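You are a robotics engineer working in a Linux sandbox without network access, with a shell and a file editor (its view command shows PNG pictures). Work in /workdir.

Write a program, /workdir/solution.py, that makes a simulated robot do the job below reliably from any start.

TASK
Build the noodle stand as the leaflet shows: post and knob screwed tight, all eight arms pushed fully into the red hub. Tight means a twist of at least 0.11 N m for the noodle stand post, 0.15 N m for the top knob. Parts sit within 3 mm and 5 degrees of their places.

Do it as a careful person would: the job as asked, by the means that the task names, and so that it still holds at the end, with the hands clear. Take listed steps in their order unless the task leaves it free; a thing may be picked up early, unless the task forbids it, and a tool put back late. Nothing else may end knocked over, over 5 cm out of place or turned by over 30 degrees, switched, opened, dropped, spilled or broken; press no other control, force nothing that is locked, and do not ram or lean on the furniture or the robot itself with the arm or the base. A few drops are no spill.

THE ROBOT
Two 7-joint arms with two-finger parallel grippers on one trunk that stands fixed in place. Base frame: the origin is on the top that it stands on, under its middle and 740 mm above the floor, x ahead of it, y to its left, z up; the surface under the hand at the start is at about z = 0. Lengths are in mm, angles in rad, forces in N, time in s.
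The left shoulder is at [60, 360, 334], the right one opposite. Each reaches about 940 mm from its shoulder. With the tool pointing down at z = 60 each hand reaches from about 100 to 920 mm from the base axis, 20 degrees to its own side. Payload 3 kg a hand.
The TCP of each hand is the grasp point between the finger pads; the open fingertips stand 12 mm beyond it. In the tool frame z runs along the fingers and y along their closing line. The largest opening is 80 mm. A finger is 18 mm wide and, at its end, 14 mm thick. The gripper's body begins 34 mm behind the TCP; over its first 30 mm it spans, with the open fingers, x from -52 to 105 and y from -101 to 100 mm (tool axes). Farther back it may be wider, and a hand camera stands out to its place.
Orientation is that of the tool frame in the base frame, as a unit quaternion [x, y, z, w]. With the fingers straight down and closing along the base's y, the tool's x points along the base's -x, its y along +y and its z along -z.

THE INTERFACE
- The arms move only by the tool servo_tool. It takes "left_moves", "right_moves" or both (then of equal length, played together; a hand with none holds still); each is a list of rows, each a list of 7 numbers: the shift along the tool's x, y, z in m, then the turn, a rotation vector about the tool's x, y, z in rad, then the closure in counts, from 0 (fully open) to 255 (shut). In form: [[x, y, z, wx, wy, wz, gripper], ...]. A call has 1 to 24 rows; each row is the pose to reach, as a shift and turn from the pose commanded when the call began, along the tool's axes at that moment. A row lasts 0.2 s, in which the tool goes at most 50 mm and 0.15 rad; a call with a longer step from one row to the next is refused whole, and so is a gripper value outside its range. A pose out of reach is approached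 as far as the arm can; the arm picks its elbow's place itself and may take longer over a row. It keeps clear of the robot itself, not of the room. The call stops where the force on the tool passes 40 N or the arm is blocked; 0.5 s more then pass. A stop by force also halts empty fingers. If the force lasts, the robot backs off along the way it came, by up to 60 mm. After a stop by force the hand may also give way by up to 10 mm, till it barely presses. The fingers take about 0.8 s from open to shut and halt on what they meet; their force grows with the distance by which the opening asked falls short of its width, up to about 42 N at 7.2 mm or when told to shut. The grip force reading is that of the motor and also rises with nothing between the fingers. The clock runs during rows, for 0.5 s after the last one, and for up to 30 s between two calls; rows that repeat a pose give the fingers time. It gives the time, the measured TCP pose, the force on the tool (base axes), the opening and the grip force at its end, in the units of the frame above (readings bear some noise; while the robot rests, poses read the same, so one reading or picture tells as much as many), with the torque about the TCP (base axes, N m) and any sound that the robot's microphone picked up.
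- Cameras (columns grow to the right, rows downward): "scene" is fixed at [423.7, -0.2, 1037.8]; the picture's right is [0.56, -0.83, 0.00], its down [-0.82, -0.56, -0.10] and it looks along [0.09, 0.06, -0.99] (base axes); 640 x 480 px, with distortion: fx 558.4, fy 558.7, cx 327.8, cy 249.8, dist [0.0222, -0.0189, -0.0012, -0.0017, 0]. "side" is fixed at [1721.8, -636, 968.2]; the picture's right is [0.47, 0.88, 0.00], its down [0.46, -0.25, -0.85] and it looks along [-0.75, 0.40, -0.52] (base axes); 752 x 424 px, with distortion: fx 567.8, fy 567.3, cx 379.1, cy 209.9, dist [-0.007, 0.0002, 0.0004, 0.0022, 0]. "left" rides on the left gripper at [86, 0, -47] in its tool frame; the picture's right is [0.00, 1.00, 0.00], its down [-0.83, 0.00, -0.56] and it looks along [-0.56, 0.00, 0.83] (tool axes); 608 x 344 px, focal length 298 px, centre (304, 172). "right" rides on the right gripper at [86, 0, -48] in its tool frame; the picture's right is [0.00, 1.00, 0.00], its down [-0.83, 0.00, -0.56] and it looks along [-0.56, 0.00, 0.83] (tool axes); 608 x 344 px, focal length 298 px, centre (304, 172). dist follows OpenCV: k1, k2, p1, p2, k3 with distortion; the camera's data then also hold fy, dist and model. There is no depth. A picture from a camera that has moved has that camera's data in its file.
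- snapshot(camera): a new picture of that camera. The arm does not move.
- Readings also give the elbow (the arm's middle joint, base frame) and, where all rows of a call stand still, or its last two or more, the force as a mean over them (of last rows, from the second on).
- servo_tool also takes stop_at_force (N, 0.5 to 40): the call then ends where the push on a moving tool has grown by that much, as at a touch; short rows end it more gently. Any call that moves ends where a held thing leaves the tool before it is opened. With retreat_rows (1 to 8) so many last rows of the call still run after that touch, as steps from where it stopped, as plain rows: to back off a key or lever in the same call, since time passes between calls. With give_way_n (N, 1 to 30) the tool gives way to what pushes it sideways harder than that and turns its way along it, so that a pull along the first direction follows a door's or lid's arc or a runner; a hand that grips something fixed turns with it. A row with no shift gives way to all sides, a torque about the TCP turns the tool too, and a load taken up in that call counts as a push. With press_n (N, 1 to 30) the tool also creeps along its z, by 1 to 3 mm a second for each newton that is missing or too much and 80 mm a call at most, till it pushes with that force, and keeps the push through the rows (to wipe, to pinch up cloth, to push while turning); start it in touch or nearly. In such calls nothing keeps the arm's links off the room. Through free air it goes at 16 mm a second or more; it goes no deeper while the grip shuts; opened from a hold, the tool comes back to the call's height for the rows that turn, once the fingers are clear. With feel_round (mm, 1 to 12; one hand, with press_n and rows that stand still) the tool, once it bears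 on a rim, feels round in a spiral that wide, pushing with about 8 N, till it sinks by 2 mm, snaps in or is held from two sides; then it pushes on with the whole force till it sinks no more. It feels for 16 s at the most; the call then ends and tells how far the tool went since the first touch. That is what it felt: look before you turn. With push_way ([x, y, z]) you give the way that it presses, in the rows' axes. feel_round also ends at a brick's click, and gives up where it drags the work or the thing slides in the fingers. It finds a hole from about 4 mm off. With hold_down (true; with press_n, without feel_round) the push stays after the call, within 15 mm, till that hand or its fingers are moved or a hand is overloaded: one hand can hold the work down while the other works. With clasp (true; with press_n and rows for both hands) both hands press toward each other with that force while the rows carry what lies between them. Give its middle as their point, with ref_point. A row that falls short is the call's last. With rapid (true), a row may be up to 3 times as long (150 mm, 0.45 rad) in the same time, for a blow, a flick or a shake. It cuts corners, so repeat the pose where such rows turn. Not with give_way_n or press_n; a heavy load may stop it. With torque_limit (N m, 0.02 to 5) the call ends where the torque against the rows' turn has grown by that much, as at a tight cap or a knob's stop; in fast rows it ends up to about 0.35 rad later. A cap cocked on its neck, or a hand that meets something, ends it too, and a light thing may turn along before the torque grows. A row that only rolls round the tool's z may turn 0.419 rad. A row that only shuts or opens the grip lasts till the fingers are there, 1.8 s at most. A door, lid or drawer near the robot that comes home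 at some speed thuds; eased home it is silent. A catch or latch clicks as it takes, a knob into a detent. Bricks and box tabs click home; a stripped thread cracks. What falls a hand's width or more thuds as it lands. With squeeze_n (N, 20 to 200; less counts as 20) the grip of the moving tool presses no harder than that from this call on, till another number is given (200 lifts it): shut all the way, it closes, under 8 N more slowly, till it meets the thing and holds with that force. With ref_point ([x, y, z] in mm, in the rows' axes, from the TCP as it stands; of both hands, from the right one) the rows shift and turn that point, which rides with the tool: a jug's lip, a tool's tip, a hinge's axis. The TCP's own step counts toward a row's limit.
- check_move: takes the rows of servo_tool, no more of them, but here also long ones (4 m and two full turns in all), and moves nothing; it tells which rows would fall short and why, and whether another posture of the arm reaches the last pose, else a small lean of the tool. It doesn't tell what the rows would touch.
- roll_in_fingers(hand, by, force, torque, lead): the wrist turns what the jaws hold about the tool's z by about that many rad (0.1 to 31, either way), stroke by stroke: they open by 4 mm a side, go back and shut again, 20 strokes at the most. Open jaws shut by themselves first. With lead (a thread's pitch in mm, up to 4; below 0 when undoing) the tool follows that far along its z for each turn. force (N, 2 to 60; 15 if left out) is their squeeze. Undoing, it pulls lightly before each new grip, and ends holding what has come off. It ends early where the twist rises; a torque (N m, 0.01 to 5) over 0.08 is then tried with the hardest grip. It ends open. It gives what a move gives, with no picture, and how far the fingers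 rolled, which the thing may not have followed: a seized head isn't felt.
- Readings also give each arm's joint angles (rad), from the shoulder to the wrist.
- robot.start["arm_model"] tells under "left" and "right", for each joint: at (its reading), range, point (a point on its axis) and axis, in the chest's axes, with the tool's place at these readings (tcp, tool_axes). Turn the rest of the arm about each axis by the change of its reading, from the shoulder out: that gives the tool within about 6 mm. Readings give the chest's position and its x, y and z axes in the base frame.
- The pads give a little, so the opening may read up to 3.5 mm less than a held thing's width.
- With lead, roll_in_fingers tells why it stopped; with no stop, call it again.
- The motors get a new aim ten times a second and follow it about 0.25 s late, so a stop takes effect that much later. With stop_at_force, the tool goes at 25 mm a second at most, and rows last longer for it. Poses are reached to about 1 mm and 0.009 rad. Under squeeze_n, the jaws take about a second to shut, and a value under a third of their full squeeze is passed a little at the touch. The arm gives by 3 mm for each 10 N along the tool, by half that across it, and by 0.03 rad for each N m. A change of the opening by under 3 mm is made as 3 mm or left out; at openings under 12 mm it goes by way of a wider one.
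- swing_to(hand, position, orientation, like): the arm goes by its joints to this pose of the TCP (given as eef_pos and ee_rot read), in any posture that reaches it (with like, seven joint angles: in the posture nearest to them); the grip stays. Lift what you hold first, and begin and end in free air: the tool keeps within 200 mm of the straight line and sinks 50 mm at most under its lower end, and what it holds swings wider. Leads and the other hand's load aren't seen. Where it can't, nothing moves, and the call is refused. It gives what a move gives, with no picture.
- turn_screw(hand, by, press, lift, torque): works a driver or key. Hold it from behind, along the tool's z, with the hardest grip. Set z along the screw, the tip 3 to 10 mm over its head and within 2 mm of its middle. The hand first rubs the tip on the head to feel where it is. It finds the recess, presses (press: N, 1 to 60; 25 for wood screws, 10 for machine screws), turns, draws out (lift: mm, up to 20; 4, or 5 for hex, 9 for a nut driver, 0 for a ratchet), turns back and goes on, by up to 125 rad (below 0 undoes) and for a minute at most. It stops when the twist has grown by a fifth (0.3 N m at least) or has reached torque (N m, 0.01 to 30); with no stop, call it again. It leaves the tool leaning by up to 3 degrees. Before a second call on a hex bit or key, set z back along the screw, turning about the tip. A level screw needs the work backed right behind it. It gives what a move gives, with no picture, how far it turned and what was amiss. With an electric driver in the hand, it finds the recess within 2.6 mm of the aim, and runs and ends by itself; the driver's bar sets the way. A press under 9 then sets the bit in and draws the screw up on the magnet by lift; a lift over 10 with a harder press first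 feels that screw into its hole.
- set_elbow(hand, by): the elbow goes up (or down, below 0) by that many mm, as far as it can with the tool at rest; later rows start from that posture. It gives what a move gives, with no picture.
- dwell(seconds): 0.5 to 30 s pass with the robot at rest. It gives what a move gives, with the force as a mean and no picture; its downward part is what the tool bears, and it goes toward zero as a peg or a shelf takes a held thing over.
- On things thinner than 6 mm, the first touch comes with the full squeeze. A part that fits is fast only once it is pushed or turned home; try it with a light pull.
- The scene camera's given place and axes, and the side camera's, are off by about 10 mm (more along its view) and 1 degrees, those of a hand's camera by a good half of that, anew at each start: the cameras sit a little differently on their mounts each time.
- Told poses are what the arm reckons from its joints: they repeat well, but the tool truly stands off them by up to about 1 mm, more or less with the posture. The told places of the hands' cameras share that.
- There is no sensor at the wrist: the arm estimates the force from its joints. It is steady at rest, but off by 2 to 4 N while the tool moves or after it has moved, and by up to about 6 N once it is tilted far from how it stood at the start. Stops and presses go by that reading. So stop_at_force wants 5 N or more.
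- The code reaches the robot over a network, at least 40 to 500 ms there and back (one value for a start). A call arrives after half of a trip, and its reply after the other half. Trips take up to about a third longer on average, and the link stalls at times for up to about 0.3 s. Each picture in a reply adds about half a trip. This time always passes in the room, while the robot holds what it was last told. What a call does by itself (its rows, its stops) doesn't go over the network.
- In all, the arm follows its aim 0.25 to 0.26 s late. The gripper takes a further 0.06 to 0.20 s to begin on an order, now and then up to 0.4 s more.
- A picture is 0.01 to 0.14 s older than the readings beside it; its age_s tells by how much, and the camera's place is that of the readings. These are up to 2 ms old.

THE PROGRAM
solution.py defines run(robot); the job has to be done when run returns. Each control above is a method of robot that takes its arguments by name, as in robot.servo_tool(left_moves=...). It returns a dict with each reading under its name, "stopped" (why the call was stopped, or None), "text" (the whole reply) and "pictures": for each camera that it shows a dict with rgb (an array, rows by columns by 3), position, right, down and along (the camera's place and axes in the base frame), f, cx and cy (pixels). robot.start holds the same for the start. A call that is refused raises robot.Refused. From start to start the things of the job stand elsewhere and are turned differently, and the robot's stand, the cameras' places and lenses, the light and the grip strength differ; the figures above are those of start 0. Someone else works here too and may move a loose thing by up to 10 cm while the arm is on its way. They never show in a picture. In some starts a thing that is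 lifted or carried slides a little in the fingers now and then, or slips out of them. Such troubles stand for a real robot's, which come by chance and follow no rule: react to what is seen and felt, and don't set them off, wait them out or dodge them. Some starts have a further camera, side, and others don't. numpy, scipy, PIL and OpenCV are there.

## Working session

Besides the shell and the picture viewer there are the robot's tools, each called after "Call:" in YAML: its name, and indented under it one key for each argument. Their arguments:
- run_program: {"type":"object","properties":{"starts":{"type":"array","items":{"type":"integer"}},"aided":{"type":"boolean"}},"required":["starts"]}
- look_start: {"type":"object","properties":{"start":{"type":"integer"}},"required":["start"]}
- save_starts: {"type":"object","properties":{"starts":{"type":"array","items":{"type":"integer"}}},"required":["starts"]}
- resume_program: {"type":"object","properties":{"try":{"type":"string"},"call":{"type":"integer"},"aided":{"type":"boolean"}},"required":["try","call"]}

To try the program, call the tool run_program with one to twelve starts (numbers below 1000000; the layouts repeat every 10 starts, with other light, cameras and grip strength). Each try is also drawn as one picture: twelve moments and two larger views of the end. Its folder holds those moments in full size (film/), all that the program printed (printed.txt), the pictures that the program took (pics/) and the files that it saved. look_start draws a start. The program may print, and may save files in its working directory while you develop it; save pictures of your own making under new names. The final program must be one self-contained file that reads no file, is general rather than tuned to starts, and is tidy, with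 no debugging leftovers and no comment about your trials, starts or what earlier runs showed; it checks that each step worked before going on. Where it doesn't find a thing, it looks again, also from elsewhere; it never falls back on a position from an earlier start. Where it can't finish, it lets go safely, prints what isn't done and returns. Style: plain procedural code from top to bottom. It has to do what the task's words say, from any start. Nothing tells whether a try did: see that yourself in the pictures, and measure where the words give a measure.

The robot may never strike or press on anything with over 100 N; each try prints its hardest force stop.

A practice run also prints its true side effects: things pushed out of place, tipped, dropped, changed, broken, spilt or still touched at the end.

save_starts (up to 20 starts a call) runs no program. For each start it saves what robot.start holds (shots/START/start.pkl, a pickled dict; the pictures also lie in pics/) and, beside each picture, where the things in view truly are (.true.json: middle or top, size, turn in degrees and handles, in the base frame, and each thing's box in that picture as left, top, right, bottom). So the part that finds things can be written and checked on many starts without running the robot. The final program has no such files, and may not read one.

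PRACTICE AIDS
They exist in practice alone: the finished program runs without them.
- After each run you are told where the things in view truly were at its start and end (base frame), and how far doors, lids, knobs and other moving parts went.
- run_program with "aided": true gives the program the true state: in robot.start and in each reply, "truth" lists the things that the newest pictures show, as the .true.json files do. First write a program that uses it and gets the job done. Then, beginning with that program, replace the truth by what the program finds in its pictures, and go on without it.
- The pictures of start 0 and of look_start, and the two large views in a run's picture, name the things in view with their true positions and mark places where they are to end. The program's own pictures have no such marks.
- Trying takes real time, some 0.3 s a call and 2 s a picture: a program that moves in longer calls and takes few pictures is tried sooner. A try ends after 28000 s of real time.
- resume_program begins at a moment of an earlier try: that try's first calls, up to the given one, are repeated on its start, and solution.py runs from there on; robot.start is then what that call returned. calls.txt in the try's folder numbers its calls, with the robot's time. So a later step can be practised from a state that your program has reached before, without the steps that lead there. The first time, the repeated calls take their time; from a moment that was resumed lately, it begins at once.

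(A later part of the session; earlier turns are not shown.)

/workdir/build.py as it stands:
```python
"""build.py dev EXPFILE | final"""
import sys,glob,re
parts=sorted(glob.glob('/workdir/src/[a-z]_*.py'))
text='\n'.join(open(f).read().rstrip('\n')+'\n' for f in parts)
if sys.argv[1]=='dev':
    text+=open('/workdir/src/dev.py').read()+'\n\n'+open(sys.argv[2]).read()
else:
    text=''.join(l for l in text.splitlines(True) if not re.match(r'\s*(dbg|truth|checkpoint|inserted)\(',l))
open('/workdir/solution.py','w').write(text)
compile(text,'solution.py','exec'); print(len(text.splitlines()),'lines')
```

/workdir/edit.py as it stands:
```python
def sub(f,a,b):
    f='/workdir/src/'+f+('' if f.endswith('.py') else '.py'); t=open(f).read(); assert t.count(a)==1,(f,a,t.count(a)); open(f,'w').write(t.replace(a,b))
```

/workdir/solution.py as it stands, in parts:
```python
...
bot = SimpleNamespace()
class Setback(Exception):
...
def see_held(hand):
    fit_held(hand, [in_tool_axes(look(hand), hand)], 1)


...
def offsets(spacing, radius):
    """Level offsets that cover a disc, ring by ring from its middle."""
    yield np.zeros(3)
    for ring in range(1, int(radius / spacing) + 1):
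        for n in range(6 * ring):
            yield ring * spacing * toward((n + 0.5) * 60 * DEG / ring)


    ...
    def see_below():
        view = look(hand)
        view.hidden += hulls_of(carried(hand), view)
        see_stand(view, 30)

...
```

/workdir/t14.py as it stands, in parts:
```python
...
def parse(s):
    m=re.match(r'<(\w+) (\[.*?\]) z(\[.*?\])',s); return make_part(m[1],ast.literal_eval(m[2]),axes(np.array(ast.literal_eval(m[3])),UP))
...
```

```bash
cd /workdir && cat src/e_post.py src/f_arms.py
```

```text
# ---------------------------------------------------------------- watching the stand

def on_stand(kind, z):
    return make_part(kind, flat(bot.stand.p) + z * UP, np.eye(3))


def offsets(spacing, radius):
    """Level offsets that cover a disc, ring by ring from its middle."""
    yield np.zeros(3)
    for ring in range(1, int(radius / spacing) + 1):
        for n in range(6 * ring):
            yield ring * spacing * toward((n + 0.5) * 60 * DEG / ring)


def see_stand(view, radius=12):
    """Measures the stand by its foot, its foot and post, or its crown, seeking up to radius from where it was."""
    was, best = bot.stand, None
    spacing = 14 * np.linalg.norm(was.p - view.p) / view.f
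    turns, give, enough = ((0, 15, -15), LEVEL, 0.55) if was.kind == "crown" else ((0,), FIXED, 0.7)
    for offset in offsets(spacing, radius):
        for turn in turns:
            seen = make_part(was.kind, was.p + offset, turn_by(turn * DEG * UP) @ was.R)
            for reaches in ((14, 9, 6), (4, 3, 2, 2)):
                knob = make_part("knob", flat(seen.p) + KNOB_MIDDLE * UP, np.eye(3))
                shown = covered(view, knob) if "knob" in bot.placed else view
                seen = fit(seen, [shown], (spacing, spacing, 0.3), give, reaches)
            best = seen if best is None or seen.score > best.score else best
        if best.score > enough:
            break
    dbg("stand", best)
    if best.score < 0.42:
        raise Setback("the stand is not where it was")
    yaw = azimuth_of(was.R[:, 0])
    best.R = axes(UP, toward(yaw + wrap(azimuth_of(best.R[:, 0]) - yaw, 45 * DEG)))
    best.p[2] = was.p[2]
    bot.stand = best


def look_over(hand, turn=90):
    """Looks down on the whole stand from the hand's side and measures it."""
    target = flat(bot.stand.p) + (HUB_MIDDLE if "post" in bot.placed else 120) * UP
    turn = max(turn, (shoulder_distance(hand, target) - 600) / 2)
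    azimuth = outward(hand, target) + SIDE[hand] * (turn + 45 + 10 * bot.variation) * DEG
    go_over(hand, *look_pose(target, azimuth, 56 * DEG, 330))
    view = look(hand)
    see_stand(view, 120)
    return view


def height_error(hand, kind, z):
    """How far a part on the stand sits above its place, from two sides; None if it is not there."""
    views = [look_over(hand, turn) for turn in (40, 130)]
    seen = fit(on_stand(kind, z), views, (2, 2, 10), LEVEL if kind == "hub" else FIXED)
    dbg("height", seen, seen.p[2] - z)
    truth(kind)
    return seen.p[2] - z if seen.score > 0.3 else None


def turn_stand(hand, angle):
    """Turns the stand by its top, clockwise so that no thread loosens, and draws it to where it first stood."""
    top, z = ("knob", KNOB_HEAD) if "knob" in bot.placed else ("foot", FOOT_STUD_TOP + 1)
    angle = min(angle, 110 * DEG)
    set_opening(hand, 70)
    azimuth = outward(hand, bot.stand.p) + SIDE[hand] * 100 * DEG + angle
    go_over(hand, flat(bot.stand.p) + max(z + 30, 150) * UP, pointing_down(azimuth))
    see_stand(look(hand))
    move(hand, flat(bot.stand.p) + z * UP)
    grip(hand, 0)
    check_grip(hand, top)
    back = np.clip(flat(bot.home - bot.stand.p), -100, 100)
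    x, y, _ = back @ aim(hand)[1]
    shares = np.linspace(0, 1, math.ceil(max(angle / 0.1, np.linalg.norm(back) / 7, 1)) + 1)
    stopped = play(hand, [(x * s, y * s, -1.5, 0, 0, angle * s) for s in shares] + [(x, y, 0, 0, 0, angle)] * 2)
    grip(hand, 70)
    bot.stand.p[:2], bot.stand.R = pose(hand)[0][:2], turn_by(-angle * UP) @ bot.stand.R
    if stopped:
        bot.home = bot.stand.p.copy()
    rise(hand, CLEAR_Z)


def bring_back():
    """If someone has moved the stand, a free hand draws it back to where both hands reach it well."""
    distances = {hand: shoulder_distance(hand, bot.stand.p) for hand in HANDS if not bot.held[hand]}
    hand = min(distances, key=distances.get)
    if np.linalg.norm(flat(bot.home - bot.stand.p)) > 25 and distances[hand] < 770:
        park(OTHER[hand])
        turn_stand(hand, 0.0)
        park(hand)


# ---------------------------------------------------------------- post, hub and knob

def turn_about(hand, point, angle, step, **options):
    """Turns the tool clockwise about the vertical through a point and tells why it stopped, if it did."""
    p, R = aim(hand)
    count = math.ceil(abs(angle) / step - 1e-6)
    turns = [-UP * angle * (n + 1) / count for n in range(count)]
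    rows = [(*(R.T @ (turn_by(turn) - np.eye(3)) @ (p - point)), *(R.T @ turn)) for turn in turns]
    return play(hand, rows, **options)


def downward(hand, force):
    """The options with which a leaning tool presses straight down."""
    return {"press_n": force, "push_way": (aim(hand)[1].T @ -UP).tolist()}


def lower_onto(hand, half, stud_top):
    """Slides the held part, whose bottom lies half below its middle, a little way over the stud."""
    kind = bot.held[hand].kind
    R = pointing_down(own_side(hand) if kind == "hub" else wrist_middle(hand, bot.stand.p) + 140 * DEG)

    def over(height, offset=np.zeros(3)):
        return carry_pose(hand, flat(bot.stand.p + offset) + (stud_top + half + height) * UP, UP, R)

    def see_below():
        view = look(hand)
        view.hidden += hulls_of(carried(hand), view)
        see_stand(view, 30)

    go_over(hand, *over(25), z=over(25)[0][2])
    see_below()
    for offset in [np.zeros(3), *offsets(1.2, 2.5)]:
        see_held(hand)
        move(hand, *over(8, offset))
        see_below()
        move(hand, *over(2.5, offset))
        play(hand, [STILL] * 12, **downward(hand, 6))
        check_grip(hand, kind)
        bottom = point_on(carried(hand), -half)
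        dbg("peck", offset, bottom - flat(bot.stand.p))
        if bottom[2] < stud_top - 3.2:
            return
        rise(hand, over(14)[0][2])
    raise Setback(f"the {kind} does not go over the stud")


def level_tool(hand):
    return pointing_down(azimuth_of(aim(hand)[1][:, 0]))


def roll(hand, angle, step, **options):
    count = min(24, math.ceil(abs(angle) / step))
    return play(hand, [(0, 0, 0, 0, 0, angle * (n + 1) / count) for n in range(count)], **options)


def let_go_of_twist(hand):
    """Opens the fingers and gives the twist that they bore; the arm rests, so its reading's error drops out."""
    twist = bot.reading[hand + "_wrist_torque"][2]
    let_go(hand, opening(hand) + 12)
    return twist - bot.reading[hand + "_wrist_torque"][2]


def start_thread(hand):
    """Turns the held part onto its stud and lets go; gives the height at which to grip it again."""
    kind = bot.held[hand].kind
    for _ in range(2):
        turn_about(hand, from_frame(bot.held[hand], *aim(hand)).p, min(2.8, roll_left(hand, 1)), 0.14,
                   **downward(hand, 6))
    bot.stand.p[:2] = carried(hand).p[:2]
    dbg("started", carried(hand))
    let_go_of_twist(hand)
    bot.placed.add(kind)
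    return pose(hand)[0][2] + 1.5


def screw_home(hand, kind, z, lowest):
    """Turns a part, stroke by stroke, till it bears a tight thread's twist by more than the readings scatter.

    Each stroke ends slowly and with a firm push, which keeps the foot from turning along. The palm gives that push
    on the post's stud. On the knob only the pads give it, and they would work off it if they slipped for long.
    """
    twists, idle_forces = [], []
    for _ in range(24):
        move(hand, flat(bot.stand.p) + (z + 14) * UP, level_tool(hand), within=15)
        roll(hand, -min(1.2 if twists else 6, roll_left(hand, -1)), 0.35)
        idle_forces.append(bot.reading[hand + "_contact_force"][2])
        move(hand, flat(bot.stand.p) + z * UP, level_tool(hand))
        grip(hand, 0)
        check_grip(hand, kind)
        pushes = (9, 14) if kind == "post" else (2, bot.reading[hand + "_finger_force"] / 5)
        light, firm = np.clip(np.add(pushes, np.mean(idle_forces)), 1, 30).tolist()
        if not twists:
            roll(hand, roll_left(hand, 1) - 0.3, 0.2, press_n=light, torque_limit=0.4)
            check_grip(hand, kind)
        roll(hand, 0.27, 0.045, press_n=firm)
        check_grip(hand, kind)
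        z = max(lowest, z - 1.0, pose(hand)[0][2] + 0.5)
        twist = let_go_of_twist(hand)
        twists = twists[-5:] + [twist] if twist > 0.07 else []
        dbg("twist", twist, z, firm)
        if len(twists) >= 3 and np.mean(twists) > TIGHT[kind] + 0.06 / math.sqrt(len(twists)):
            rise(hand, CLEAR_Z)
            return
    raise Setback(f"the {kind} does not get tight")


def screw_on(kind, half, middle, stud_top, grip_z):
    """Mounts the post or the knob; one that already sits on its stud is only screwed on."""
    hand = "left"
    error = height_error(hand, kind, middle) if kind in bot.placed else None
    if error is None:
        bot.placed.discard(kind)
        hand = fetch(kind)
        lower_onto(hand, half, stud_top)
        z = start_thread(hand)
    else:
        z = grip_z + max(error, 0) + 1.5
        set_opening(hand, 60)
        go_over(hand, flat(bot.stand.p) + (z + 4) * UP, pointing_down(wrist_middle(hand, bot.stand.p)))
    screw_home(hand, kind, z, grip_z + 1.5)
    error = height_error(hand, kind, middle)
    if error is None or error > 1.6:
        raise Setback(f"the {kind} is not screwed down")


def mount_post():
    if "post" not in bot.placed:
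        bring_back()
    screw_on("post", POST_HALF, BOSS_TOP + POST_HALF, FOOT_STUD_TOP, POST_TOP + POST_STUD - PALM)
    bot.stand.kind = "stand"


def mount_hub():
    hand = "left"
    if "hub" not in bot.placed:
        hand = fetch("hub")
        lower_onto(hand, HUB_HALF, POST_TOP + POST_STUD)
        p, R = aim(hand)
        travel(hand, p + (HUB_MIDDLE + 3 - carried(hand).p[2]) * UP, R, step=4, stop_at_force=7)
        play(hand, [STILL] * 6, **downward(hand, 6))
        let_go(hand, 76)
        bot.placed.add("hub")
        rise(hand, CLEAR_Z)
    error = height_error(hand, "hub", HUB_MIDDLE)
    if error is None:
        bot.placed.discard("hub")
    if error is None or error > 2.5:
        raise Setback("the hub does not sit on the post")
    bot.stand = on_stand("crown", HUB_MIDDLE)


def mount_knob():
    screw_on("knob", KNOB_HALF, KNOB_MIDDLE, POST_TOP + POST_STUD, KNOB_HEAD)

# ---------------------------------------------------------------- arms

def hole_azimuth(hole):
    return azimuth_of(bot.stand.R[:, 0]) + hole * 45 * DEG


def seated_arm(hole):
    """An arm that is fully in its hole, where it droops a little."""
    way = toward(hole_azimuth(hole))
    axis = unit(0.04 * UP - way)
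    return make_part("arm", bot.stand.p + HUB_FACE * way - (ARM_HALF - TENON) * axis, axes(axis, UP))


def butt_offsets(arm, views):
    """For each view that shows the arm's butt end, how much farther out it lies than it should."""
    for view in views:
        points, miss, slope, clear, _ = find_edges(arm, view, 8)
        rate = -slope @ arm.R[:, 2]
        end = ((points - arm.p) @ arm.R[:, 2] < 1 - ARM_HALF) & (rate * np.linalg.norm(arm.p - view.p) > 0.35 * view.f)
        if end.any():
            yield np.median(np.where(clear[end] > 0.5, miss[end] / rate[end], TENON))


def see_arm(hole, views):
    """Tells how well an arm fits what the views show at a hole, and how far it stands out."""
    seated = seated_arm(hole)
    views = [covered(view, bot.stand, on_stand("knob", KNOB_MIDDLE)) for view in views]
    seen = fit(seated, views, (3, 3, 0.5), (0.005, 0.005, 0.04))
    seen.p += seen.R[:, 2] * ((seated.p - seen.p) @ seen.R[:, 2])
    return np.mean([match(seen, view)[0] for view in views]), min(butt_offsets(seen, views), default=0.0)


def count_arms(hand):
    """Looks at the stand from two sides and notes, for each filled hole, how far its arm stands out."""
    first, place = look_over(hand, 110), bot.stand.p
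    views = [first, look_over(hand, 40)]
    first.p = first.p + bot.stand.p - place
    seen = {hole: see_arm(hole, views) for hole in range(8)}
    bot.arms = {hole: gap for hole, (score, gap) in seen.items() if score > 0.45}
    dbg("count", [(hole, round(score, 2), round(float(gap), 1)) for hole, (score, gap) in seen.items()])
    inserted()


def next_holes():
    """The free holes that complete the first cross, or else all free holes."""
    free = [hole for hole in range(8) if hole not in bot.arms]
    return [hole for hole in free if all((hole - other) % 2 == 0 for other in bot.arms)] or free


def room_for(hand, p, R, angle=0.0):
    """How far a hand that points down at p, and its wrist, keep from the stand, were that turned by the angle."""
    points = np.array([bot.stand.p + HUB_FACE * toward(n * 45 * DEG) for n in range(8)]
                      + [bot.stand.p + r * toward(hole_azimuth(hole) - angle)
                         for hole in bot.arms for r in range(50, 190, 15)])
    x, y, _ = ((points - p) @ pointing_down(azimuth_of(R[:, 0]))).T
    ahead, aside, _ = ((points - p + 207 * R[:, 2]) @ pointing_down(outward(hand, p))).T
    return min(np.maximum(abs(x - 25) - 85, abs(y) - 102).min(),
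               np.maximum(abs(ahead + 98) - 63, abs(aside * SIDE[hand] - 22) - 110).min(), 15.0)


def make_room(hand, part):
    """Turns the stand if one of its arms lies in the way of the hand that is to come down on a part."""
    p, R, _ = grip_pose(hand, part)
    for _ in range(4 if bot.arms else 0):
        angle = max(np.arange(0, 360, 5) * DEG, key=lambda turn: room_for(hand, p, R, turn))
        dbg("room", room_for(hand, p, R), angle / DEG, room_for(hand, p, R, angle))
        if room_for(hand, p, R, angle) < -10:
            raise Setback(f"the {part.kind} lies too near the stand")
        if room_for(hand, p, R, angle) < room_for(hand, p, R) + 8:
            return
        turn_stand(hand, angle)
        count_arms(hand)


def entry_turn(holder):
    """How far the way into the hub has to turn from straight across the holding hand for the other one to reach."""
    hand, away = OTHER[holder], outward(holder, bot.stand.p)
    turns = SIDE[hand] * np.arange(0, 37, 4) * DEG
    return min(turns, key=lambda turn: max(710, shoulder_distance(hand, bot.stand.p + 180 * toward(away + turn))))


def present_hole(holder, wanted):
    """Turns one of the wanted holes to where the other hand can get at it, and gives that hole."""
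    for _ in range(6):
        count_arms(holder)
        goal = outward(holder, bot.stand.p) + entry_turn(holder)
        angles = {hole: (hole_azimuth(hole) - goal + 7 * DEG) % (2 * math.pi) - 7 * DEG for hole in wanted()}
        if not angles:
            raise Setback("the stand's arms are not as they were")
        hole = min(angles, key=angles.get)
        if angles[hole] < 7 * DEG:
            return hole
        turn_stand(holder, angles[hole])
    raise Setback("the stand does not turn")


def hold_stand(holder):
    """Grips the knob with the hand leaning back as far as its wrist allows, which leaves room for the other one."""
    p = flat(bot.stand.p) + KNOB_HEAD * UP
    away = toward(outward(holder, p))
    R = axes(away * math.tan((28 + shoulder_distance(holder, p) / 30) * DEG) - UP, UP)
    grip(holder, 70)
    swing(holder, p - 55 * away + 95 * UP, R)
    if not can_reach(holder, p, R):
        dbg("backing off")
        place = aim(OTHER[holder])[0]
        move(OTHER[holder], place + 45 * unit(flat(place - p)), within=25)
    move(holder, p - 30 * R[:, 2], R)
    move(holder, p, R)
    grip(holder, 0)
    check_grip(holder, "knob")


def leave_stand(holder):
    grip(holder, 70)
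    p, R = aim(holder)
    move(holder, p - 60 * R[:, 2] + 45 * UP, within=25)


def side_view(hand):
    """The other hand's view of the arm before its hole, set right by the hub; gives how well that shows, too."""
    view = covered(look(OTHER[hand]), on_stand("knob", KNOB_MIDDLE), *map(seated_arm, bot.arms))
    hub = fit(bot.stand, [view], (2, 2, 2), FIXED, (6, 4, 3, 2, 2))
    dbg("side", hub, hub.p - bot.stand.p)
    view.hidden += finger_hulls(hand, view)
    view.p = view.p + bot.stand.p - hub.p
    return in_tool_axes(view, hand), hub.score


def top_view(hand):
    """The holding hand's view of the arm before its hole; wood does not show against the foot."""
    view = look(OTHER[hand])
    see_stand(view)
    return in_tool_axes(covered(view, on_stand("foot", 0)), hand)


def has_tipped(hand):
    """Whether the arm has tipped in the fingers so far that it would pass under the hub; it looks thinner then."""
    held = bot.held[hand]
    seen = fit(held, [top_view(hand)], (1, 3, 0.3), (0.02, 0.2, 0.02), (7, 5, 3, 2, 2))
    dbg("droop", point_on(seen, ARM_HALF)[2] - point_on(held, ARM_HALF)[2], seen.score)
    return abs(point_on(seen, ARM_HALF)[2] - point_on(held, ARM_HALF)[2]) > 13 + 4 * abs(bot.variation)


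def before_hole(hand, hole, tip, above=0):
    """The tool's pose with the held arm in line with the hole and its tip that far from the hub's middle."""
    azimuth = hole_azimuth(hole)
    p = bot.stand.p + (tip + ARM_HALF) * toward(azimuth) + (above + int(bot.variation / 2)) * UP
    return carry_pose(hand, p, -toward(azimuth), pointing_down(azimuth))


def line_up(hand, hole):
    """Brings the arm before its hole while the other hand watches from the side, and gives that hand's view.

    A low view tells the arm's height best; a higher one helps against glare or a background like wood.
    """
    holder = OTHER[hand]
    target = bot.stand.p + 50 * toward(hole_azimuth(hole))
    across = outward(holder, bot.stand.p) + SIDE[holder] * 105 * DEG + entry_turn(holder) / 2
    for elevation, least_score in ((20, 0.62), (34, 0.58), (42, 0.55), (28, 0.45)):
        move(holder, *look_pose(target, across, (elevation + 2 * bot.variation) * DEG, 330), within=25)
        if elevation == 20:
            rise(hand, HUB_MIDDLE + 55)
            move(hand, *before_hole(hand, hole, 100, 55))
        for tip in (100, 92):
            move(hand, *before_hole(hand, hole, tip))
            view, hub_score = side_view(hand)
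            held = held_pose(hand, [view], 1)
            if min(held.score, hub_score + 0.15) < least_score:
                break
            bot.held[hand] = held
        else:
            return view
    raise Setback("the arm is not seen from the side")


def slide_in(hand, hole):
    """Lines the held arm up with a hole, has the other hand hold the stand, and pushes the arm home."""
    def tip_distance():
        return np.linalg.norm(flat(point_on(carried(hand), ARM_HALF) - bot.stand.p))

    side = line_up(hand, hole)
    hold_stand(OTHER[hand])
    move(hand, *before_hole(hand, hole, 40))
    fit_held(hand, [side, top_view(hand)], 3)
    dbg("front", point_on(carried(hand), ARM_HALF) - bot.stand.p)
    move(hand, *before_hole(hand, hole, 34))
    travel(hand, *before_hole(hand, hole, 19), step=1.5, stop_at_force=7)
    dbg("entered", tip_distance())
    if tip_distance() > 23 or has_tipped(hand):
        move(hand, *before_hole(hand, hole, 92))
        leave_stand(OTHER[hand])
        raise Setback("the arm does not go into the hole")
    push_home(hand, hole, before_hole(hand, hole, SEAT - 4)[0])
    dbg("pushed", tip_distance())
    let_go(hand, 40)


def push_home(hand, hole, p):
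    """Pushes toward the hub, to p and a little farther if need be, till the hand feels the arm seated."""
    way = toward(hole_azimuth(hole))
    R = aim(hand)[1]
    for farther in (0, 2, 4, 6):
        stopped = travel(hand, p - farther * way, R, step=2)
        dbg("push", farther, np.array(bot.reading[hand + "_contact_force"]) @ way)
        if stopped or np.array(bot.reading[hand + "_contact_force"]) @ way > 6:
            return


def push_butt(hand, hole):
    """Pushes an arm that sits in its hole home with the shut fingers."""
    way, R = toward(hole_azimuth(hole)), pointing_down(hole_azimuth(hole))
    touch = bot.stand.p + (SEAT + 2 * ARM_HALF + 9) * way - 6 * UP
    set_opening(hand, 0)
    go_over(hand, touch + 25 * way, R)
    push_home(hand, hole, touch - 3 * way)
    move(hand, touch + 25 * way, R)
    set_opening(hand, 40)


def mount_arm():
    if len(bot.arms) == 8:
        return
    bring_back()
    hand = fetch("arm")
    holder, p = OTHER[hand], aim(hand)[0]
    away = flat(p - bot.stand.p)
    move(hand, p + max(0, 325 - np.linalg.norm(away)) * unit(away), within=25)
    hole = present_hole(holder, next_holes)
    slide_in(hand, hole)
    rise(hand, HUB_MIDDLE + 50)
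    park(hand)
    view = look(holder)
    see_stand(view)
    score = see_arm(hole, [view])[0]
    dbg("mounted", hole, score)
    inserted()
    leave_stand(holder)
    if score < 0.45:
        raise Setback("the arm did not stay in its hole")
    bot.arms[hole] = 0.0


def standing_out():
    """The holes whose arms seem to stand out; an arm that was felt to be home a second time is doubted less."""
    return [hole for hole, gap in bot.arms.items() if gap > (4.0 if hole in bot.pushed_again else 1.9)]


def check_arms():
    """Tells whether all eight arms are fully in; if one stands out, pushes it home."""
    park("right")
    count_arms("left")
    suspects = standing_out()
    if suspects:
        hole = present_hole("left", lambda: suspects)
        hold_stand("left")
        push_butt("right", hole)
        bot.pushed_again.add(hole)
        park("right")
        leave_stand("left")
    return len(bot.arms) == 8 and not suspects
```

```bash
cd /workdir && cat src/g_main.py src/dev.py exp/full.py sm.sh tw.sh res.sh ctx.sh
```

```text
# ---------------------------------------------------------------- the job

def wake(robot):
    bot.robot, bot.reading = robot, robot.start
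    bot.closure, bot.shift, bot.mount, bot.told, bot.aim, bot.camera, bot.held = {}, {}, {}, {}, {}, {}, {}
    bot.stand, bot.home, bot.placed, bot.arms, bot.pushed_again, bot.hints = None, None, set(), {}, set(), {}
    for hand in HANDS:
        bot.closure[hand], bot.shift[hand], bot.mount[hand], bot.held[hand] = 0, np.zeros(3), np.zeros(6), None
        note_pose(hand)
        bot.aim[hand] = bot.told[hand]
        view = make_view(robot.start["pictures"][hand])
        bot.camera[hand] = in_frame(make_part("camera", view.p, view.R), *bot.told[hand])


def clear_hands():
    """Draws both hands back and parks them; only a loose part stays in the fingers."""
    for hand in HANDS:
        if bot.held[hand] and (bot.held[OTHER[hand]] or not has_grip(hand, bot.held[hand].kind)):
            bot.held[hand] = None
    for hand in sorted(HANDS, key=lambda one: bot.held[one] is None):
        if not bot.held[hand]:
            grip(hand, max(opening(hand) + 14, 30))
        p, R = aim(hand)
        if p[2] < CLEAR_Z - 10 or R[2, 2] > -0.7:
            travel(hand, p - 40 * R[:, 2], R)
    for hand in sorted(HANDS, key=lambda one: -pose(one)[1][2, 2] < 0.9):
        park(hand)


def put_down(hand):
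    """Lowers a held part onto the hand's board, or as near to it as it touches down, and lets go."""
    part, R = bot.held[hand], level_tool(hand)
    depth = max((piece @ part.R.T + part.p)[:, 2].max() for piece in SHAPES[part.kind])
    p = flat(bot.stand.p) + 310 * toward(own_side(hand)) + (max(depth, 12) + 10) * UP
    go_over(hand, p + 45 * UP, R)
    travel(hand, p, R, step=3, stop_at_force=5)
    let_go(hand, opening(hand) + 16)


def persist(step):
    """Runs a step till it works out, looking at the stand anew and from other sides after each setback."""
    for attempt, bot.variation in enumerate((0, 1, -1, 2, -2, 0, 1)):
        try:
            if attempt:
                clear_hands()
            if attempt and bot.stand and step is not leave:
                (count_arms if "knob" in bot.placed else look_over)("right" if bot.held["left"] else "left")
                clear_hands()
            return step()
        except (Setback, bot.robot.Refused) as trouble:
            dbg("SETBACK", step.__name__, trouble)
            print(f"setback: {trouble}")
    raise Setback("no attempt worked out")


def mount_arms():
    for _ in range(20):
        if len(bot.arms) < 8:
            persist(mount_arm)
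            checkpoint(4 + len(bot.arms))
        elif persist(check_arms):
            return
    raise Setback("the arms do not stay in")


def leave():
    """Ends with both hands empty and clear of the stand."""
    clear_hands()
    for hand in HANDS:
        if bot.held[hand]:
            put_down(hand)
            park(hand)


def run(robot):
    wake(robot)
    undone = ["finding the foot", "post", "hub", "knob", "arms"]
    try:
        for step in (survey, mount_post, mount_hub, mount_knob):
            persist(step)
            undone.pop(0)
            checkpoint(5 - len(undone))
        mount_arms()
        print("the stand is built")
    except Setback:
        print(f"not done: {', '.join(undone)} ({len(bot.arms)} of 8 arms are in)")
    try:
        persist(leave)
    except Setback:
        print("not done: clearing the hands")
    checkpoint(13)


# ================================================================ development only
import pickle, os, sys, time, traceback
np.set_printoptions(precision=2, suppress=True, linewidth=170)
DEV = SimpleNamespace(calls=0, truth={}, t0=0, views=[])


LOG = open("log.txt", "w", buffering=1)


def log(*args):
    print(*args, file=LOG)


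def _fmt(a):
    if isinstance(a, SimpleNamespace) and hasattr(a, "kind"):
        return f"<{a.kind} {np.round(a.p, 1).tolist()} " + (f"yaw{azimuth_of(a.R[:, 0]) / DEG:.1f}" if a.kind in ("hub", "crown") and a.R[2, 2] > .999 else f"z{np.round(a.R[:, 2], 3).tolist()}") + f" s{a.score:.2f}>"
    if isinstance(a, (list, tuple)):
        return "[" + ", ".join(map(_fmt, a)) + "]"
    if isinstance(a, float):
        return f"{a:.3f}"
    return str(a)


def dbg(*args):
    log(f"@{DEV.calls}", *map(_fmt, args))


def truth(*names):
    for t in DEV.truth:
        if any(n in t["name"] for n in names):
            log("      truth", t["name"], t["centre"], t["yaw"], t["tilt"], t["foot_top_z"])


class Spy:
    def __init__(self, robot):
        self._r, self.start, self.Refused = robot, robot.start, robot.Refused

    def __getattr__(self, name):
        def call(**kw):
            r = getattr(self._r, name)(**kw)
            DEV.calls += 1
            DEV.truth = r.get("truth", DEV.truth)
            y = {k: t["yaw"] for t in r.get("truth", []) for k in ("foot", "post", "knob") if k in t["name"] and t["tilt"] < 5}
            if len(y) == 3 and "knob" in getattr(bot, "placed", ()):
                rel = round(wrap(y["post"] - y["foot"], 360)), round(wrap(y["knob"] - y["post"], 360))
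                if rel != getattr(DEV, "rel", None):
                    log(f"@{DEV.calls} REL {rel[0]} {rel[1]}")
                DEV.rel = rel
            for h in HANDS:
                if h + "_joint angles" in r:
                    q = np.array(r[h + "_joint angles"])
                    lim = np.array(bot.robot.start["arm_model"][h]["range"])
                    m = np.minimum(q - lim[:, 0], lim[:, 1] - q)
                    if (h + "_moves" in kw or kw.get("hand") == h) and (m.min() < 0.08 or abs(q[2]) > 0.9):
                        log(f"@{DEV.calls} EDGE {h} j{m.argmin() + 1} {m.min():.2f} q3 {q[2]:.2f} in",
                            *[f.name for f in traceback.extract_stack()[-6:-1] if f.name not in ("play", "travel", "move")])
            if name == "snapshot":
                pic = r["pictures"][kw["camera"]]
                log(f"   {DEV.calls} snap {kw['camera']}")
                os.makedirs("meta", exist_ok=True)
                pickle.dump((kw["camera"], pic, {k: v for k, v in bot.reading.items() if k not in ("pictures", "truth", "arm_model")},
                             dict(bot.mount), dict(bot.shift), r.get("truth"), dict(bot.camera)), open(f"meta/{DEV.calls:03d}.pkl", "wb")) if KEEP_VIEWS else None
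            elif "time_s" in r:
                for h in HANDS:
                    if h + "_moves" in kw or kw.get("hand") == h or name == "dwell":
                        extra = [l for l in r["text"].split("\n") if l and not l.startswith(("left_", "right_", "chest", "time_s", "left joints", "right joints"))]
                        opts = {k: v for k, v in kw.items() if not k.endswith("_moves") and k not in ("push_way", "position", "orientation", "like")} if name == "servo_tool" else name
                        log(f"   {DEV.calls} {r['time_s']} {h[0]}{len(kw.get(h + '_moves', []))} {r[h + '_eef_pos']} F{r[h + '_contact_force']} T{r[h + '_wrist_torque']}"
                              f" w{r[h + '_gripper_width']} q{r[h + '_joint angles'][2]},{r[h + '_joint angles'][4]},{r[h + '_joint angles'][5]},{r[h + '_joint angles'][6]}", opts or "", "|", " / ".join(extra)[:330])
            return r
        return call


def checkpoint(tag):
    state = {k: v for k, v in vars(bot).items() if k not in ("robot", "reading")}
    pickle.dump((state, DEV.calls, bot.robot.start["arm_model"]), open(f"state_{tag}.pkl", "wb"))
    dbg("CHECKPOINT", tag)


def restore(robot, path):
    state, DEV.calls, model = pickle.load(open(path, "rb"))
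    vars(bot).update(state)
    if bot.stand.kind == "hub":
        bot.stand.kind = "crown"
    bot.robot = Spy(robot)
    bot.robot.start = {**robot.start, "arm_model": model}
    bot.reading = robot.start
    if "left_eef_pos" not in robot.start:
        bot.reading = bot.robot.dwell(seconds=0.5)
        DEV.calls -= 1


KEEP_VIEWS = True


def inserted():
    hub = [t for t in DEV.truth if 'hub' in t['name']]
    if not hub:
        return
    c, out = np.array(hub[0]['centre']), []
    for t in DEV.truth:
        if 'drying' in t['name'] and t['centre'][2] > 100:
            d = np.array(t['centre']) - c
            out.append(f"az{azimuth_of(d) / DEG:.1f} r{np.hypot(*d[:2]):.1f} z{t['centre'][2]:.0f} t{t['tilt']}")
    log("      ARMS hub", c, hub[0]['yaw'], hub[0]['tilt'], "|", "; ".join(out))


def in_truth(hand):
    p, R = pose(hand)
    near = [t for t in DEV.truth if bot.held[hand].kind in t['name'].replace('arm hub', 'hub') and np.linalg.norm(t['centre'] - p) < 110]
    near.sort(key=lambda t: np.linalg.norm(t['centre'] - carried(hand).p))
    return f"TRUE {np.round(R.T @ (near[0]['centre'] - p), 1)} t{near[0]['tilt']}" if near else ""


real_run = run


def resume(robot, path, first):
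    def skip():
        pass
    restore(robot, path)
    globals()["wake"] = lambda robot: None
    keep = checkpoint
    globals()["checkpoint"] = lambda tag: keep(tag) if tag > first else None
    for name in ("survey", "mount_post", "mount_hub", "mount_knob")[:first]:
        globals()[name] = skip
    real_run(robot)
def run(robot):
    real_run(Spy(robot))
#!/bin/bash
# sm.sh RUN : one-line summaries
for d in /workdir/runs/$1*; do echo "== $(basename $d) last: $(grep CHECKPOINT $d/log.txt | tail -1)  pecks $(grep -c ' peck ' $d/log.txt) entries $(grep -c ' entered ' $d/log.txt) pushes $(grep -c ' pushed ' $d/log.txt) butts $(grep -c ' butt' $d/log.txt)"
grep -E "SETBACK|refused" $d/log.txt | cut -c1-${2:-170} | head -8
grep ARMS $d/log.txt | tail -1 | sed -e 's/az[-0-9.]* //g' -e 's/ *ARMS//'; done
for d in /workdir/runs/$1*; do echo -n "$(basename $d): back $(grep -c 'backing off' $d/log.txt) reach $(grep -c 'of reach' $d/log.txt) EDGE:"; grep EDGE $d/log.txt | awk '{k=$3" "($5<0.08?$4:"q3")" "$(NF-1)"/"$NF; c[k]++} END{for(k in c) printf " %s x%d;",k,c[k]}'; echo; done
#!/bin/bash
for r in /workdir/runs/$1*; do echo $(basename $r); echo -n " twist: "; grep -E " twist |started" $r/log.txt | awk '{if ($2=="started") printf "| "; else printf "%d ", $3*100} END {print ""}'; echo -n " droop: "; grep " droop " $r/log.txt | awk '{printf "%.0f ", $3}'; echo -n " sides: $(grep -c ' side <' $r/log.txt) REL: "; awk "/CHECKPOINT 4/{f=1} f" $r/log.txt | grep " REL " | awk '{k=$3"/"$4; if(!(k in s)) printf "%s ",k; s[k]=1; l=k} END {print "last " l}'; done
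#!/bin/bash
# res.sh RUN STEP : build a resume from checkpoint STEP of RUN
d=$(ls -d /workdir/runs/$1*)
cat > /workdir/exp/res.py <<E
def run(robot):
    resume(robot, "$d/state_$2.pkl", $2)
E
cd /workdir && python3 build.py dev exp/res.py; basename $d; grep "CHECKPOINT $2\$" $d/log.txt
#!/bin/bash
# ctx.sh RUN K N [W]: N lines before the K-th setback
f=$(ls -d /workdir/runs/$1*)/log.txt
n=$(grep -n SETBACK $f | sed -n "$2p" | cut -d: -f1)
sed -n "$((n-$3)),$((n+${5:-0}))p" $f | grep -v ' snap ' | sed -e 's/ T\[[^]]*\]//' | cut -c1-${4:-330}
```

```bash
cd /workdir && f=$(ls -d runs/048*start32*)/log.txt; awk '/CHECKPOINT 1/{f=1} /CHECKPOINT 2/{f=0} f' $f | grep -E "^@" | grep -E "held|peck|stand|offered|started" | cut -c1-260 | head -60
```

```text
@53 held <post [0.3, 0.0, 0.2] z[-1.0, -0.002, -0.003] s0.00> -> <post [0.8, 0.3, -1.0] z[-1.0, 0.004, -0.013] s0.70> TRUE [-18.8  -0.7   0.8] t90
@56 held <post [0.8, 0.3, -1.0] z[-1.0, 0.004, -0.013] s0.70> -> <post [0.7, 0.3, -0.8] z[-1.0, 0.003, -0.014] s0.67> TRUE [-19.1  -0.5   0.4] t1
@60 offered <post [571.9, -158.2, 190.5] z[-0.005, 0.002, 1.0] s0.00> -> <post [572.9, -158.2, 189.7] z[-0.001, 0.015, 1.0] s0.68>
@69 stand <foot [571.7, -129.7, -0.3] z[0.0, 0.0, 1.0] s0.98>
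@70 held <post [0.7, -0.3, 86.0] z[-0.0, 0.004, -1.0] s0.00> -> <post [0.7, -0.8, 84.0] z[-0.015, 0.004, -1.0] s0.54> TRUE [ 0.4 -0.8 66.3] t0
@72 stand <foot [572.0, -129.6, -0.4] z[0.0, 0.0, 1.0] s0.98>
@74 peck [0. 0. 0.] [ 1.54  0.61 42.45]
@76 held <post [0.7, -0.8, 84.0] z[-0.015, 0.004, -1.0] s0.54> -> <post [1.0, -0.4, 80.9] z[-0.025, -0.001, -1.0] s0.51> TRUE [-0.  -0.  66.1] t1
@78 stand <foot [572.0, -129.9, -0.4] z[0.0, 0.0, 1.0] s0.98>
@80 peck [0. 0. 0.] [ 0.78 -0.44 45.38]
@82 held <post [1.0, -0.4, 80.9] z[-0.025, -0.001, -1.0] s0.51> -> <post [1.0, -0.3, 80.4] z[-0.026, -0.003, -1.0] s0.50> TRUE [-0.7 -0.2 65.9] t1
@84 stand <foot [572.0, -129.8, -0.3] z[0.0, 0.0, 1.0] s0.98>
@86 peck [1.04 0.6  0.  ] [ 1.97 -0.39 46.09]
@88 held <post [1.0, -0.3, 80.4] z[-0.026, -0.003, -1.0] s0.50> -> <post [1.0, -0.3, 80.3] z[-0.027, -0.003, -1.0] s0.51> TRUE [-0.3 -0.1 66.1] t1
@90 stand <foot [572.0, -129.8, -0.3] z[0.0, 0.0, 1.0] s0.98>
@92 peck [0.  1.2 0. ] [ 0.01  0.64 46.15]
@94 held <post [1.0, -0.3, 80.3] z[-0.027, -0.003, -1.0] s0.51> -> <post [1.0, -0.2, 80.0] z[-0.029, -0.003, -1.0] s0.51> TRUE [-0.4 -0.  66. ] t1
@96 stand <foot [572.0, -129.8, -0.3] z[0.0, 0.0, 1.0] s0.98>
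@98 peck [-1.04  0.6   0.  ] [-0.07  0.83 46.62]
@100 held <post [1.0, -0.2, 80.0] z[-0.029, -0.003, -1.0] s0.51> -> <post [1.0, -0.2, 81.0] z[-0.023, -0.003, -1.0] s0.51> TRUE [-0.3  0.2 66.1] t2
@102 stand <foot [572.0, -129.8, -0.4] z[0.0, 0.0, 1.0] s0.97>
@104 peck [-1.04 -0.6   0.  ] [ 1.03  0.05 35.48]
@106 started <post [572.4, -130.8, 114.6] z[-0.007, 0.005, 1.0] s0.00>
@144 stand <foot [573.4, -131.0, -0.1] z[-0.0, -0.0, 1.0] s0.88>
@146 stand <foot [573.1, -131.3, -0.1] z[0.0, -0.0, 1.0] s0.87>
@710 held <arm [-35.7, 0.0, -0.6] z[-1.0, 0.0, -0.004] s0.00> -> <arm [-36.2, -0.1, -0.7] z[-1.0, 0.008, -0.014] s0.92> TRUE [-36.8   0.4   0.7] t90
@713 stand <crown [572.1, -133.0, 199.0] yaw-33.3 s0.66>
@715 stand <crown [572.4, -133.2, 199.0] yaw-33.3 s0.66>
@718 stand <crown [572.2, -132.7, 199.3] yaw-33.4 s0.73>
@725 stand <crown [572.6, -129.6, 199.0] yaw-123.5 s0.64>
@727 stand <crown [573.0, -129.3, 199.0] yaw-124.5 s0.65>
@732 held <arm [-36.2, -0.1, -0.7] z[-1.0, 0.008, -0.014] s0.92> -> <arm [-36.5, -0.1, 1.1] z[-1.0, 0.006, -0.009] s0.87> TRUE [-36.8  -0.8   0.9] t90
@734 held <arm [-36.5, -0.1, 1.1] z[-1.0, 0.006, -0.009] s0.87> -> <arm [-36.1, -0.1, 1.4] z[-1.0, 0.006, -0.013] s0.86> TRUE [-37.4  -0.1   1.4] t90
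@742 stand <crown [573.2, -130.5, 198.9] yaw-123.5 s0.96>
@742 held <arm [-36.1, -0.1, 1.4] z[-1.0, 0.006, -0.013] s0.86> -> <arm [-36.2, -0.7, 2.3] z[-1.0, 0.001, -0.018] s0.76> TRUE [-36.6  -0.3   0.2] t90
@745 stand <crown [573.2, -130.5, 198.9] yaw-123.8 s0.93>
@751 stand <crown [573.0, -130.9, 199.1] yaw-123.9 s0.96>
@772 held <arm [-36.4, 0.0, 0.7] z[-1.0, 0.0, -0.001] s0.00> -> <arm [-35.3, -0.2, -0.4] z[-1.0, 0.004, 0.007] s0.93> TRUE [-36.2   0.7   0.3] t90
@775 stand <crown [572.6, -131.2, 199.0] yaw-123.7 s0.63>
@777 stand <crown [573.1, -131.2, 199.0] yaw-124.7 s0.61>
@780 stand <crown [572.9, -131.0, 199.4] yaw-123.9 s0.73>
@787 stand <crown [572.3, -129.8, 199.0] yaw147.5 s0.63>
@789 stand <crown [572.6, -129.3, 199.0] yaw147.5 s0.62>
@794 held <arm [-35.3, -0.2, -0.4] z[-1.0, 0.004, 0.007] s0.93> -> <arm [-35.6, -0.2, 0.9] z[-1.0, 0.003, 0.005] s0.82> TRUE [-36.2  -0.4   0.7] t90
@796 held <arm [-35.6, -0.2, 0.9] z[-1.0, 0.003, 0.005] s0.82> -> <arm [-35.1, -0.3, 0.3] z[-1.0, 0.003, 0.001] s0.84> TRUE [-35.9  -0.5  -0.1] t90
@804 stand <crown [572.7, -130.2, 199.0] yaw147.8 s0.97>
@804 held <arm [-35.1, -0.3, 0.3] z[-1.0, 0.003, 0.001] s0.84> -> <arm [-35.0, -0.7, 1.6] z[-1.0, 0.001, -0.012] s0.72> TRUE [-35.7   0.1   0.4] t90
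@807 stand <crown [572.8, -130.1, 199.0] yaw147.9 s0.96>
@813 stand <crown [572.5, -130.8, 199.1] yaw147.3 s0.96>
@818 stand <crown [572.4, -131.3, 199.0] yaw147.2 s0.75>
@820 stand <crown [573.0, -131.0, 199.0] yaw147.0 s0.68>
```

```bash
cd /workdir && for d in runs/04[3-8]*; do echo -n "$(basename $d): "; awk '/ peck /{n++} /started/{printf "%d ", n; n=0} /CHECKPOINT 3/{printf "%d ", n; n=0}' $d/log.txt; echo; done; nproc; free -g | head -2; du -sh runs; df -h /workdir | tail -1
```

```text
043_start32: 1 
044_start32: 1 
045_start30: 1 1 1 
045_start32: 1 1 1 
045_start34: 1 1 1 
045_start40: 1 1 1 
045_start41: 1 1 1 
045_start46: 1 1 1 
046_start40: 2 
047_start32: 1 1 1 
047_start40: 1 1 1 
047_start41: 1 1 1 
047_start43: 1 1 1 
047_start44: 2 1 2 
047_start45: 1 1 1 
048_start32: 6 1 1 
048_start47: 1 1 1 
048_start48: 1 1 1 
048_start49: 2 1 1 
048_start50: 1 1 1 
048_start51: 1 1 1 
048_start52: 1 1 1 
048_start53: 1 1 1 
2
               total        used        free      shared  buff/cache   available
Mem:               3           0           3           0           0           3
8.3G	runs
/dev/vda        252G  9.8G   72G  13% /
```

```bash
cd /workdir && cp -r src src_bak5 && cat edit.py && grep -h SETBACK runs/0[34]*/log.txt | sed -e 's/^@[0-9]* //' -e 's/\[.*//' | cut -c1-110 | sort | uniq -c | sort -rn | head -40
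```

```text
def sub(f,a,b):
    f='/workdir/src/'+f+('' if f.endswith('.py') else '.py'); t=open(f).read(); assert t.count(a)==1,(f,a,t.count(a)); open(f,'w').write(t.replace(a,b))
     36 SETBACK mount_arm the left hand does not reach 
     12 SETBACK mount_arm the left hand does not hold the arm
     10 SETBACK mount_arm the hub is not seen from the side
      9 SETBACK mount_arm the arm is not seen in the right hand
      9 SETBACK mount_arm the arm does not go into the hole
      5 SETBACK mount_post the post does not get tight
      5 SETBACK mount_knob the knob is no longer where it was
      5 SETBACK mount_arm the stand is not where it was
      5 SETBACK mount_arm the right hand does not reach 
      5 SETBACK mount_arm no loose arm is to be seen
      4 SETBACK finish_arms the stand's arms are not as they were
      3 SETBACK survey the views of the foot do not agree
      3 SETBACK mount_arm the left hand was stopped: stopped in row 4 (left hand): the force on the tool passed its li
      2 SETBACK mount_knob the left hand does not reach 
      2 SETBACK mount_knob the knob does not get tight
      1 SETBACK mount_knob the left hand does not hold the knob
      1 SETBACK mount_hub the hub is no longer where it was
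      1 SETBACK mount_arm the right hand was stopped: stopped in row 1 (right hand): the arm was blocked (forearm on s
      1 SETBACK mount_arm the left hand was stopped: stopped in row 1 (left hand): the force on the tool passed its li
      1 SETBACK mount_arm the arm is not seen in the left hand
      1 SETBACK mount_arm the arm is not seen before the hole
      1 SETBACK mount_arm the arm did not stay in its hole
      1 SETBACK check_arms the right hand does not reach 
```

```bash
cd /workdir && ls runs | tail -12; ls runs/048*start32*; cat runs/048*start32*/printed.txt; head -5 runs/048*start32*/calls.txt; tail -2 runs/048*start32*/calls.txt
```

```text
047_start41
047_start43
047_start44
047_start45
048_start32
048_start47
048_start48
048_start49
048_start50
048_start51
048_start52
048_start53
calls.txt
film
film.png
log.txt
meta
pics
printed.txt
solution.py
state_1.pkl
state_10.pkl
state_11.pkl
state_12.pkl
state_13.pkl
state_2.pkl
state_3.pkl
state_4.pkl
state_5.pkl
state_6.pkl
state_7.pkl
state_8.pkl
state_9.pkl
the stand is built
1 4.0 s swing_to
2 5.1 s servo_tool
3 8.8 s swing_to
4 9.1 s snapshot
5 13.0 s swing_to
822 1252.4 s servo_tool
823 1256.2 s swing_to
```

```bash
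cd /workdir && grep -E "does not hold" runs/0[34]*/log.txt | cut -c1-140; grep -lE "slipped|thud|left the tool|leaves|slid" runs/*/log.txt | head -20; grep -hE "slipped|thud|left the tool|slid" runs/*/log.txt | sed 's/.*| //' | cut -c1-200 | sort | uniq -c | sort -rn | head
```

```text
runs/033_start0/log.txt:@236 SETBACK mount_arm the left hand does not hold the arm
runs/033_start0/log.txt:@262 SETBACK mount_arm the left hand does not hold the arm
runs/033_start0/log.txt:@288 SETBACK mount_arm the left hand does not hold the arm
runs/033_start0/log.txt:@314 SETBACK mount_arm the left hand does not hold the arm
runs/033_start0/log.txt:@558 SETBACK mount_arm the left hand does not hold the arm
runs/033_start0/log.txt:@584 SETBACK mount_arm the left hand does not hold the arm
runs/033_start0/log.txt:@610 SETBACK mount_arm the left hand does not hold the arm
runs/033_start0/log.txt:@710 SETBACK mount_arm the left hand does not hold the arm
runs/033_start0/log.txt:@736 SETBACK mount_arm the left hand does not hold the arm
runs/033_start0/log.txt:@762 SETBACK mount_arm the left hand does not hold the arm
runs/033_start0/log.txt:@789 SETBACK mount_arm the left hand does not hold the arm
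runs/033_start0/log.txt:@815 SETBACK mount_arm the left hand does not hold the arm
runs/045_start32/log.txt:@230 SETBACK mount_knob the left hand does not hold the knob
runs/039_start21/log.txt
runs/039_start23/log.txt
runs/039_start29/log.txt
runs/044_start32/log.txt
runs/045_start32/log.txt
runs/045_start46/log.txt
runs/047_start43/log.txt
runs/048_start53/log.txt
      1 stopped in row 7 (left hand): the held thing left the tool; the commanded pose is now the measured one
      1 stopped in row 14 (left hand): the held thing left the tool; the commanded pose is now the measured one
      1 heard: thud, thud
      1 heard: thud
      1 @847 EDGE left j6 0.14 q3 1.12 in mount_arm slide_in hold_stand grip
      1 @846 EDGE left j6 0.14 q3 1.12 in slide_in hold_stand
      1 @845 EDGE left j6 0.20 q3 0.98 in slide_in hold_stand
      1 @739 EDGE right j6 0.23 q3 -2.25 in mount_arm slide_in hold_stand grip
      1 @738 EDGE right j6 0.23 q3 -2.25 in slide_in hold_stand
      1 @738 EDGE left j6 0.15 q3 0.99 in mount_arm slide_in hold_stand grip
```

```bash
cd /workdir && cat > /tmp/e.py <<'E'
import sys; sys.path.insert(0,'/workdir')
from edit import sub
sub('e_post','''    see_below()
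    for offset in [np.zeros(3), *offsets(1.2, 2.5)]:
        see_held(hand)
''','''    see_below()
    gripped = bot.held[hand]
    for offset in [np.zeros(3), *offsets(1.2, 2.5)]:
        bot.held[hand] = gripped
        see_held(hand)
''')
sub('g_main','''    for attempt, bot.variation in enumerate((0, 1, -1, 2, -2, 0, 1)):
        try:
''','''    for attempt, variation in enumerate((0, 1, -1, 2, -2, 0, 1)):
        bot.variation = variation
        try:
''')
sub('g_main','''        except (Setback, bot.robot.Refused) as trouble:''','''        except (Setback, bot.robot.Refused, np.linalg.LinAlgError, cv2.error) as trouble:''')
E
python3 /tmp/e.py && python3 build.py final && (python3 -m pyflakes solution.py || echo nopyflakes); awk 'length>120{print FILENAME": "FNR": "length}' solution.py; grep -nE "dbg|truth|sys\.|checkpoint|inserted|open\(" solution.py; python3 - <<'E'
import ast,re
src=open('/workdir/solution.py').read()
t=ast.parse(src)
names=[n.name for n in t.body if isinstance(n,(ast.FunctionDef,ast.ClassDef))]
for n in t.body:
    if isinstance(n,ast.Assign):
        for x in ast.walk(n.targets[0]):
            if isinstance(x,ast.Name): names.append(x.id)
for n in names:
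    if len(re.findall(r'\b'+n+r'\b',src))<2: print('unused',n)
for f in ast.walk(t):
    if isinstance(f,ast.FunctionDef):
        st={x.id for x in ast.walk(f) if isinstance(x,ast.Name) and isinstance(x.ctx,ast.Store)}|{a.arg for a in f.args.args}
        ld={x.id for x in ast.walk(f) if isinstance(x,ast.Name) and isinstance(x.ctx,ast.Load)}
        if st-ld-{'_'}: print(f.name,st-ld-{'_'})
E
grep -n -B3 "^# -----" solution.py | grep -vE "^--$" | head -70
```

```text
1510 lines
nopyflakes
unused run
47-    """A step did not work out and may be tried again."""
48-
49-
50:# ---------------------------------------------------------------- geometry
112-    return make_part(part.kind, p + R @ part.p, R @ part.R)
113-
114-
115:# ---------------------------------------------------------------- seeing
356-    return [part for n, part in enumerate(found) if all(np.linalg.norm(part.p - q.p) > 9 for q in found[:n])]
357-
358-
359:# ---------------------------------------------------------------- moving
520-    return p - turned @ held.p, turned
521-
522-
523:# ---------------------------------------------------------------- looking
611-    return make_view(bot.robot.snapshot(camera="scene")["pictures"]["scene"])
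612-
613-
614:# ---------------------------------------------------------------- finding parts
703-    raise Setback(f"no loose {kind} is to be seen")
704-
705-
706:# ---------------------------------------------------------------- taking parts
832-    return tool_pose_for(held, p, turn_by(turn_between(R @ held.R[:, 2], way)) @ R @ held.R)
833-
834-
835:# ---------------------------------------------------------------- from hand to hand
928-    return OTHER[hand]
929-
930-
931:# ---------------------------------------------------------------- watching the stand
1015-        park(hand)
1016-
1017-
1018:# ---------------------------------------------------------------- post, hub and knob
1169-    screw_on("knob", KNOB_HALF, KNOB_MIDDLE, POST_TOP + POST_STUD, KNOB_HEAD)
1170-
1171-
1172:# ---------------------------------------------------------------- arms
1420-    return len(bot.arms) == 8 and not suspects
1421-
1422-
1423:# ---------------------------------------------------------------- the job
python3.13: No module named pyflakes
```

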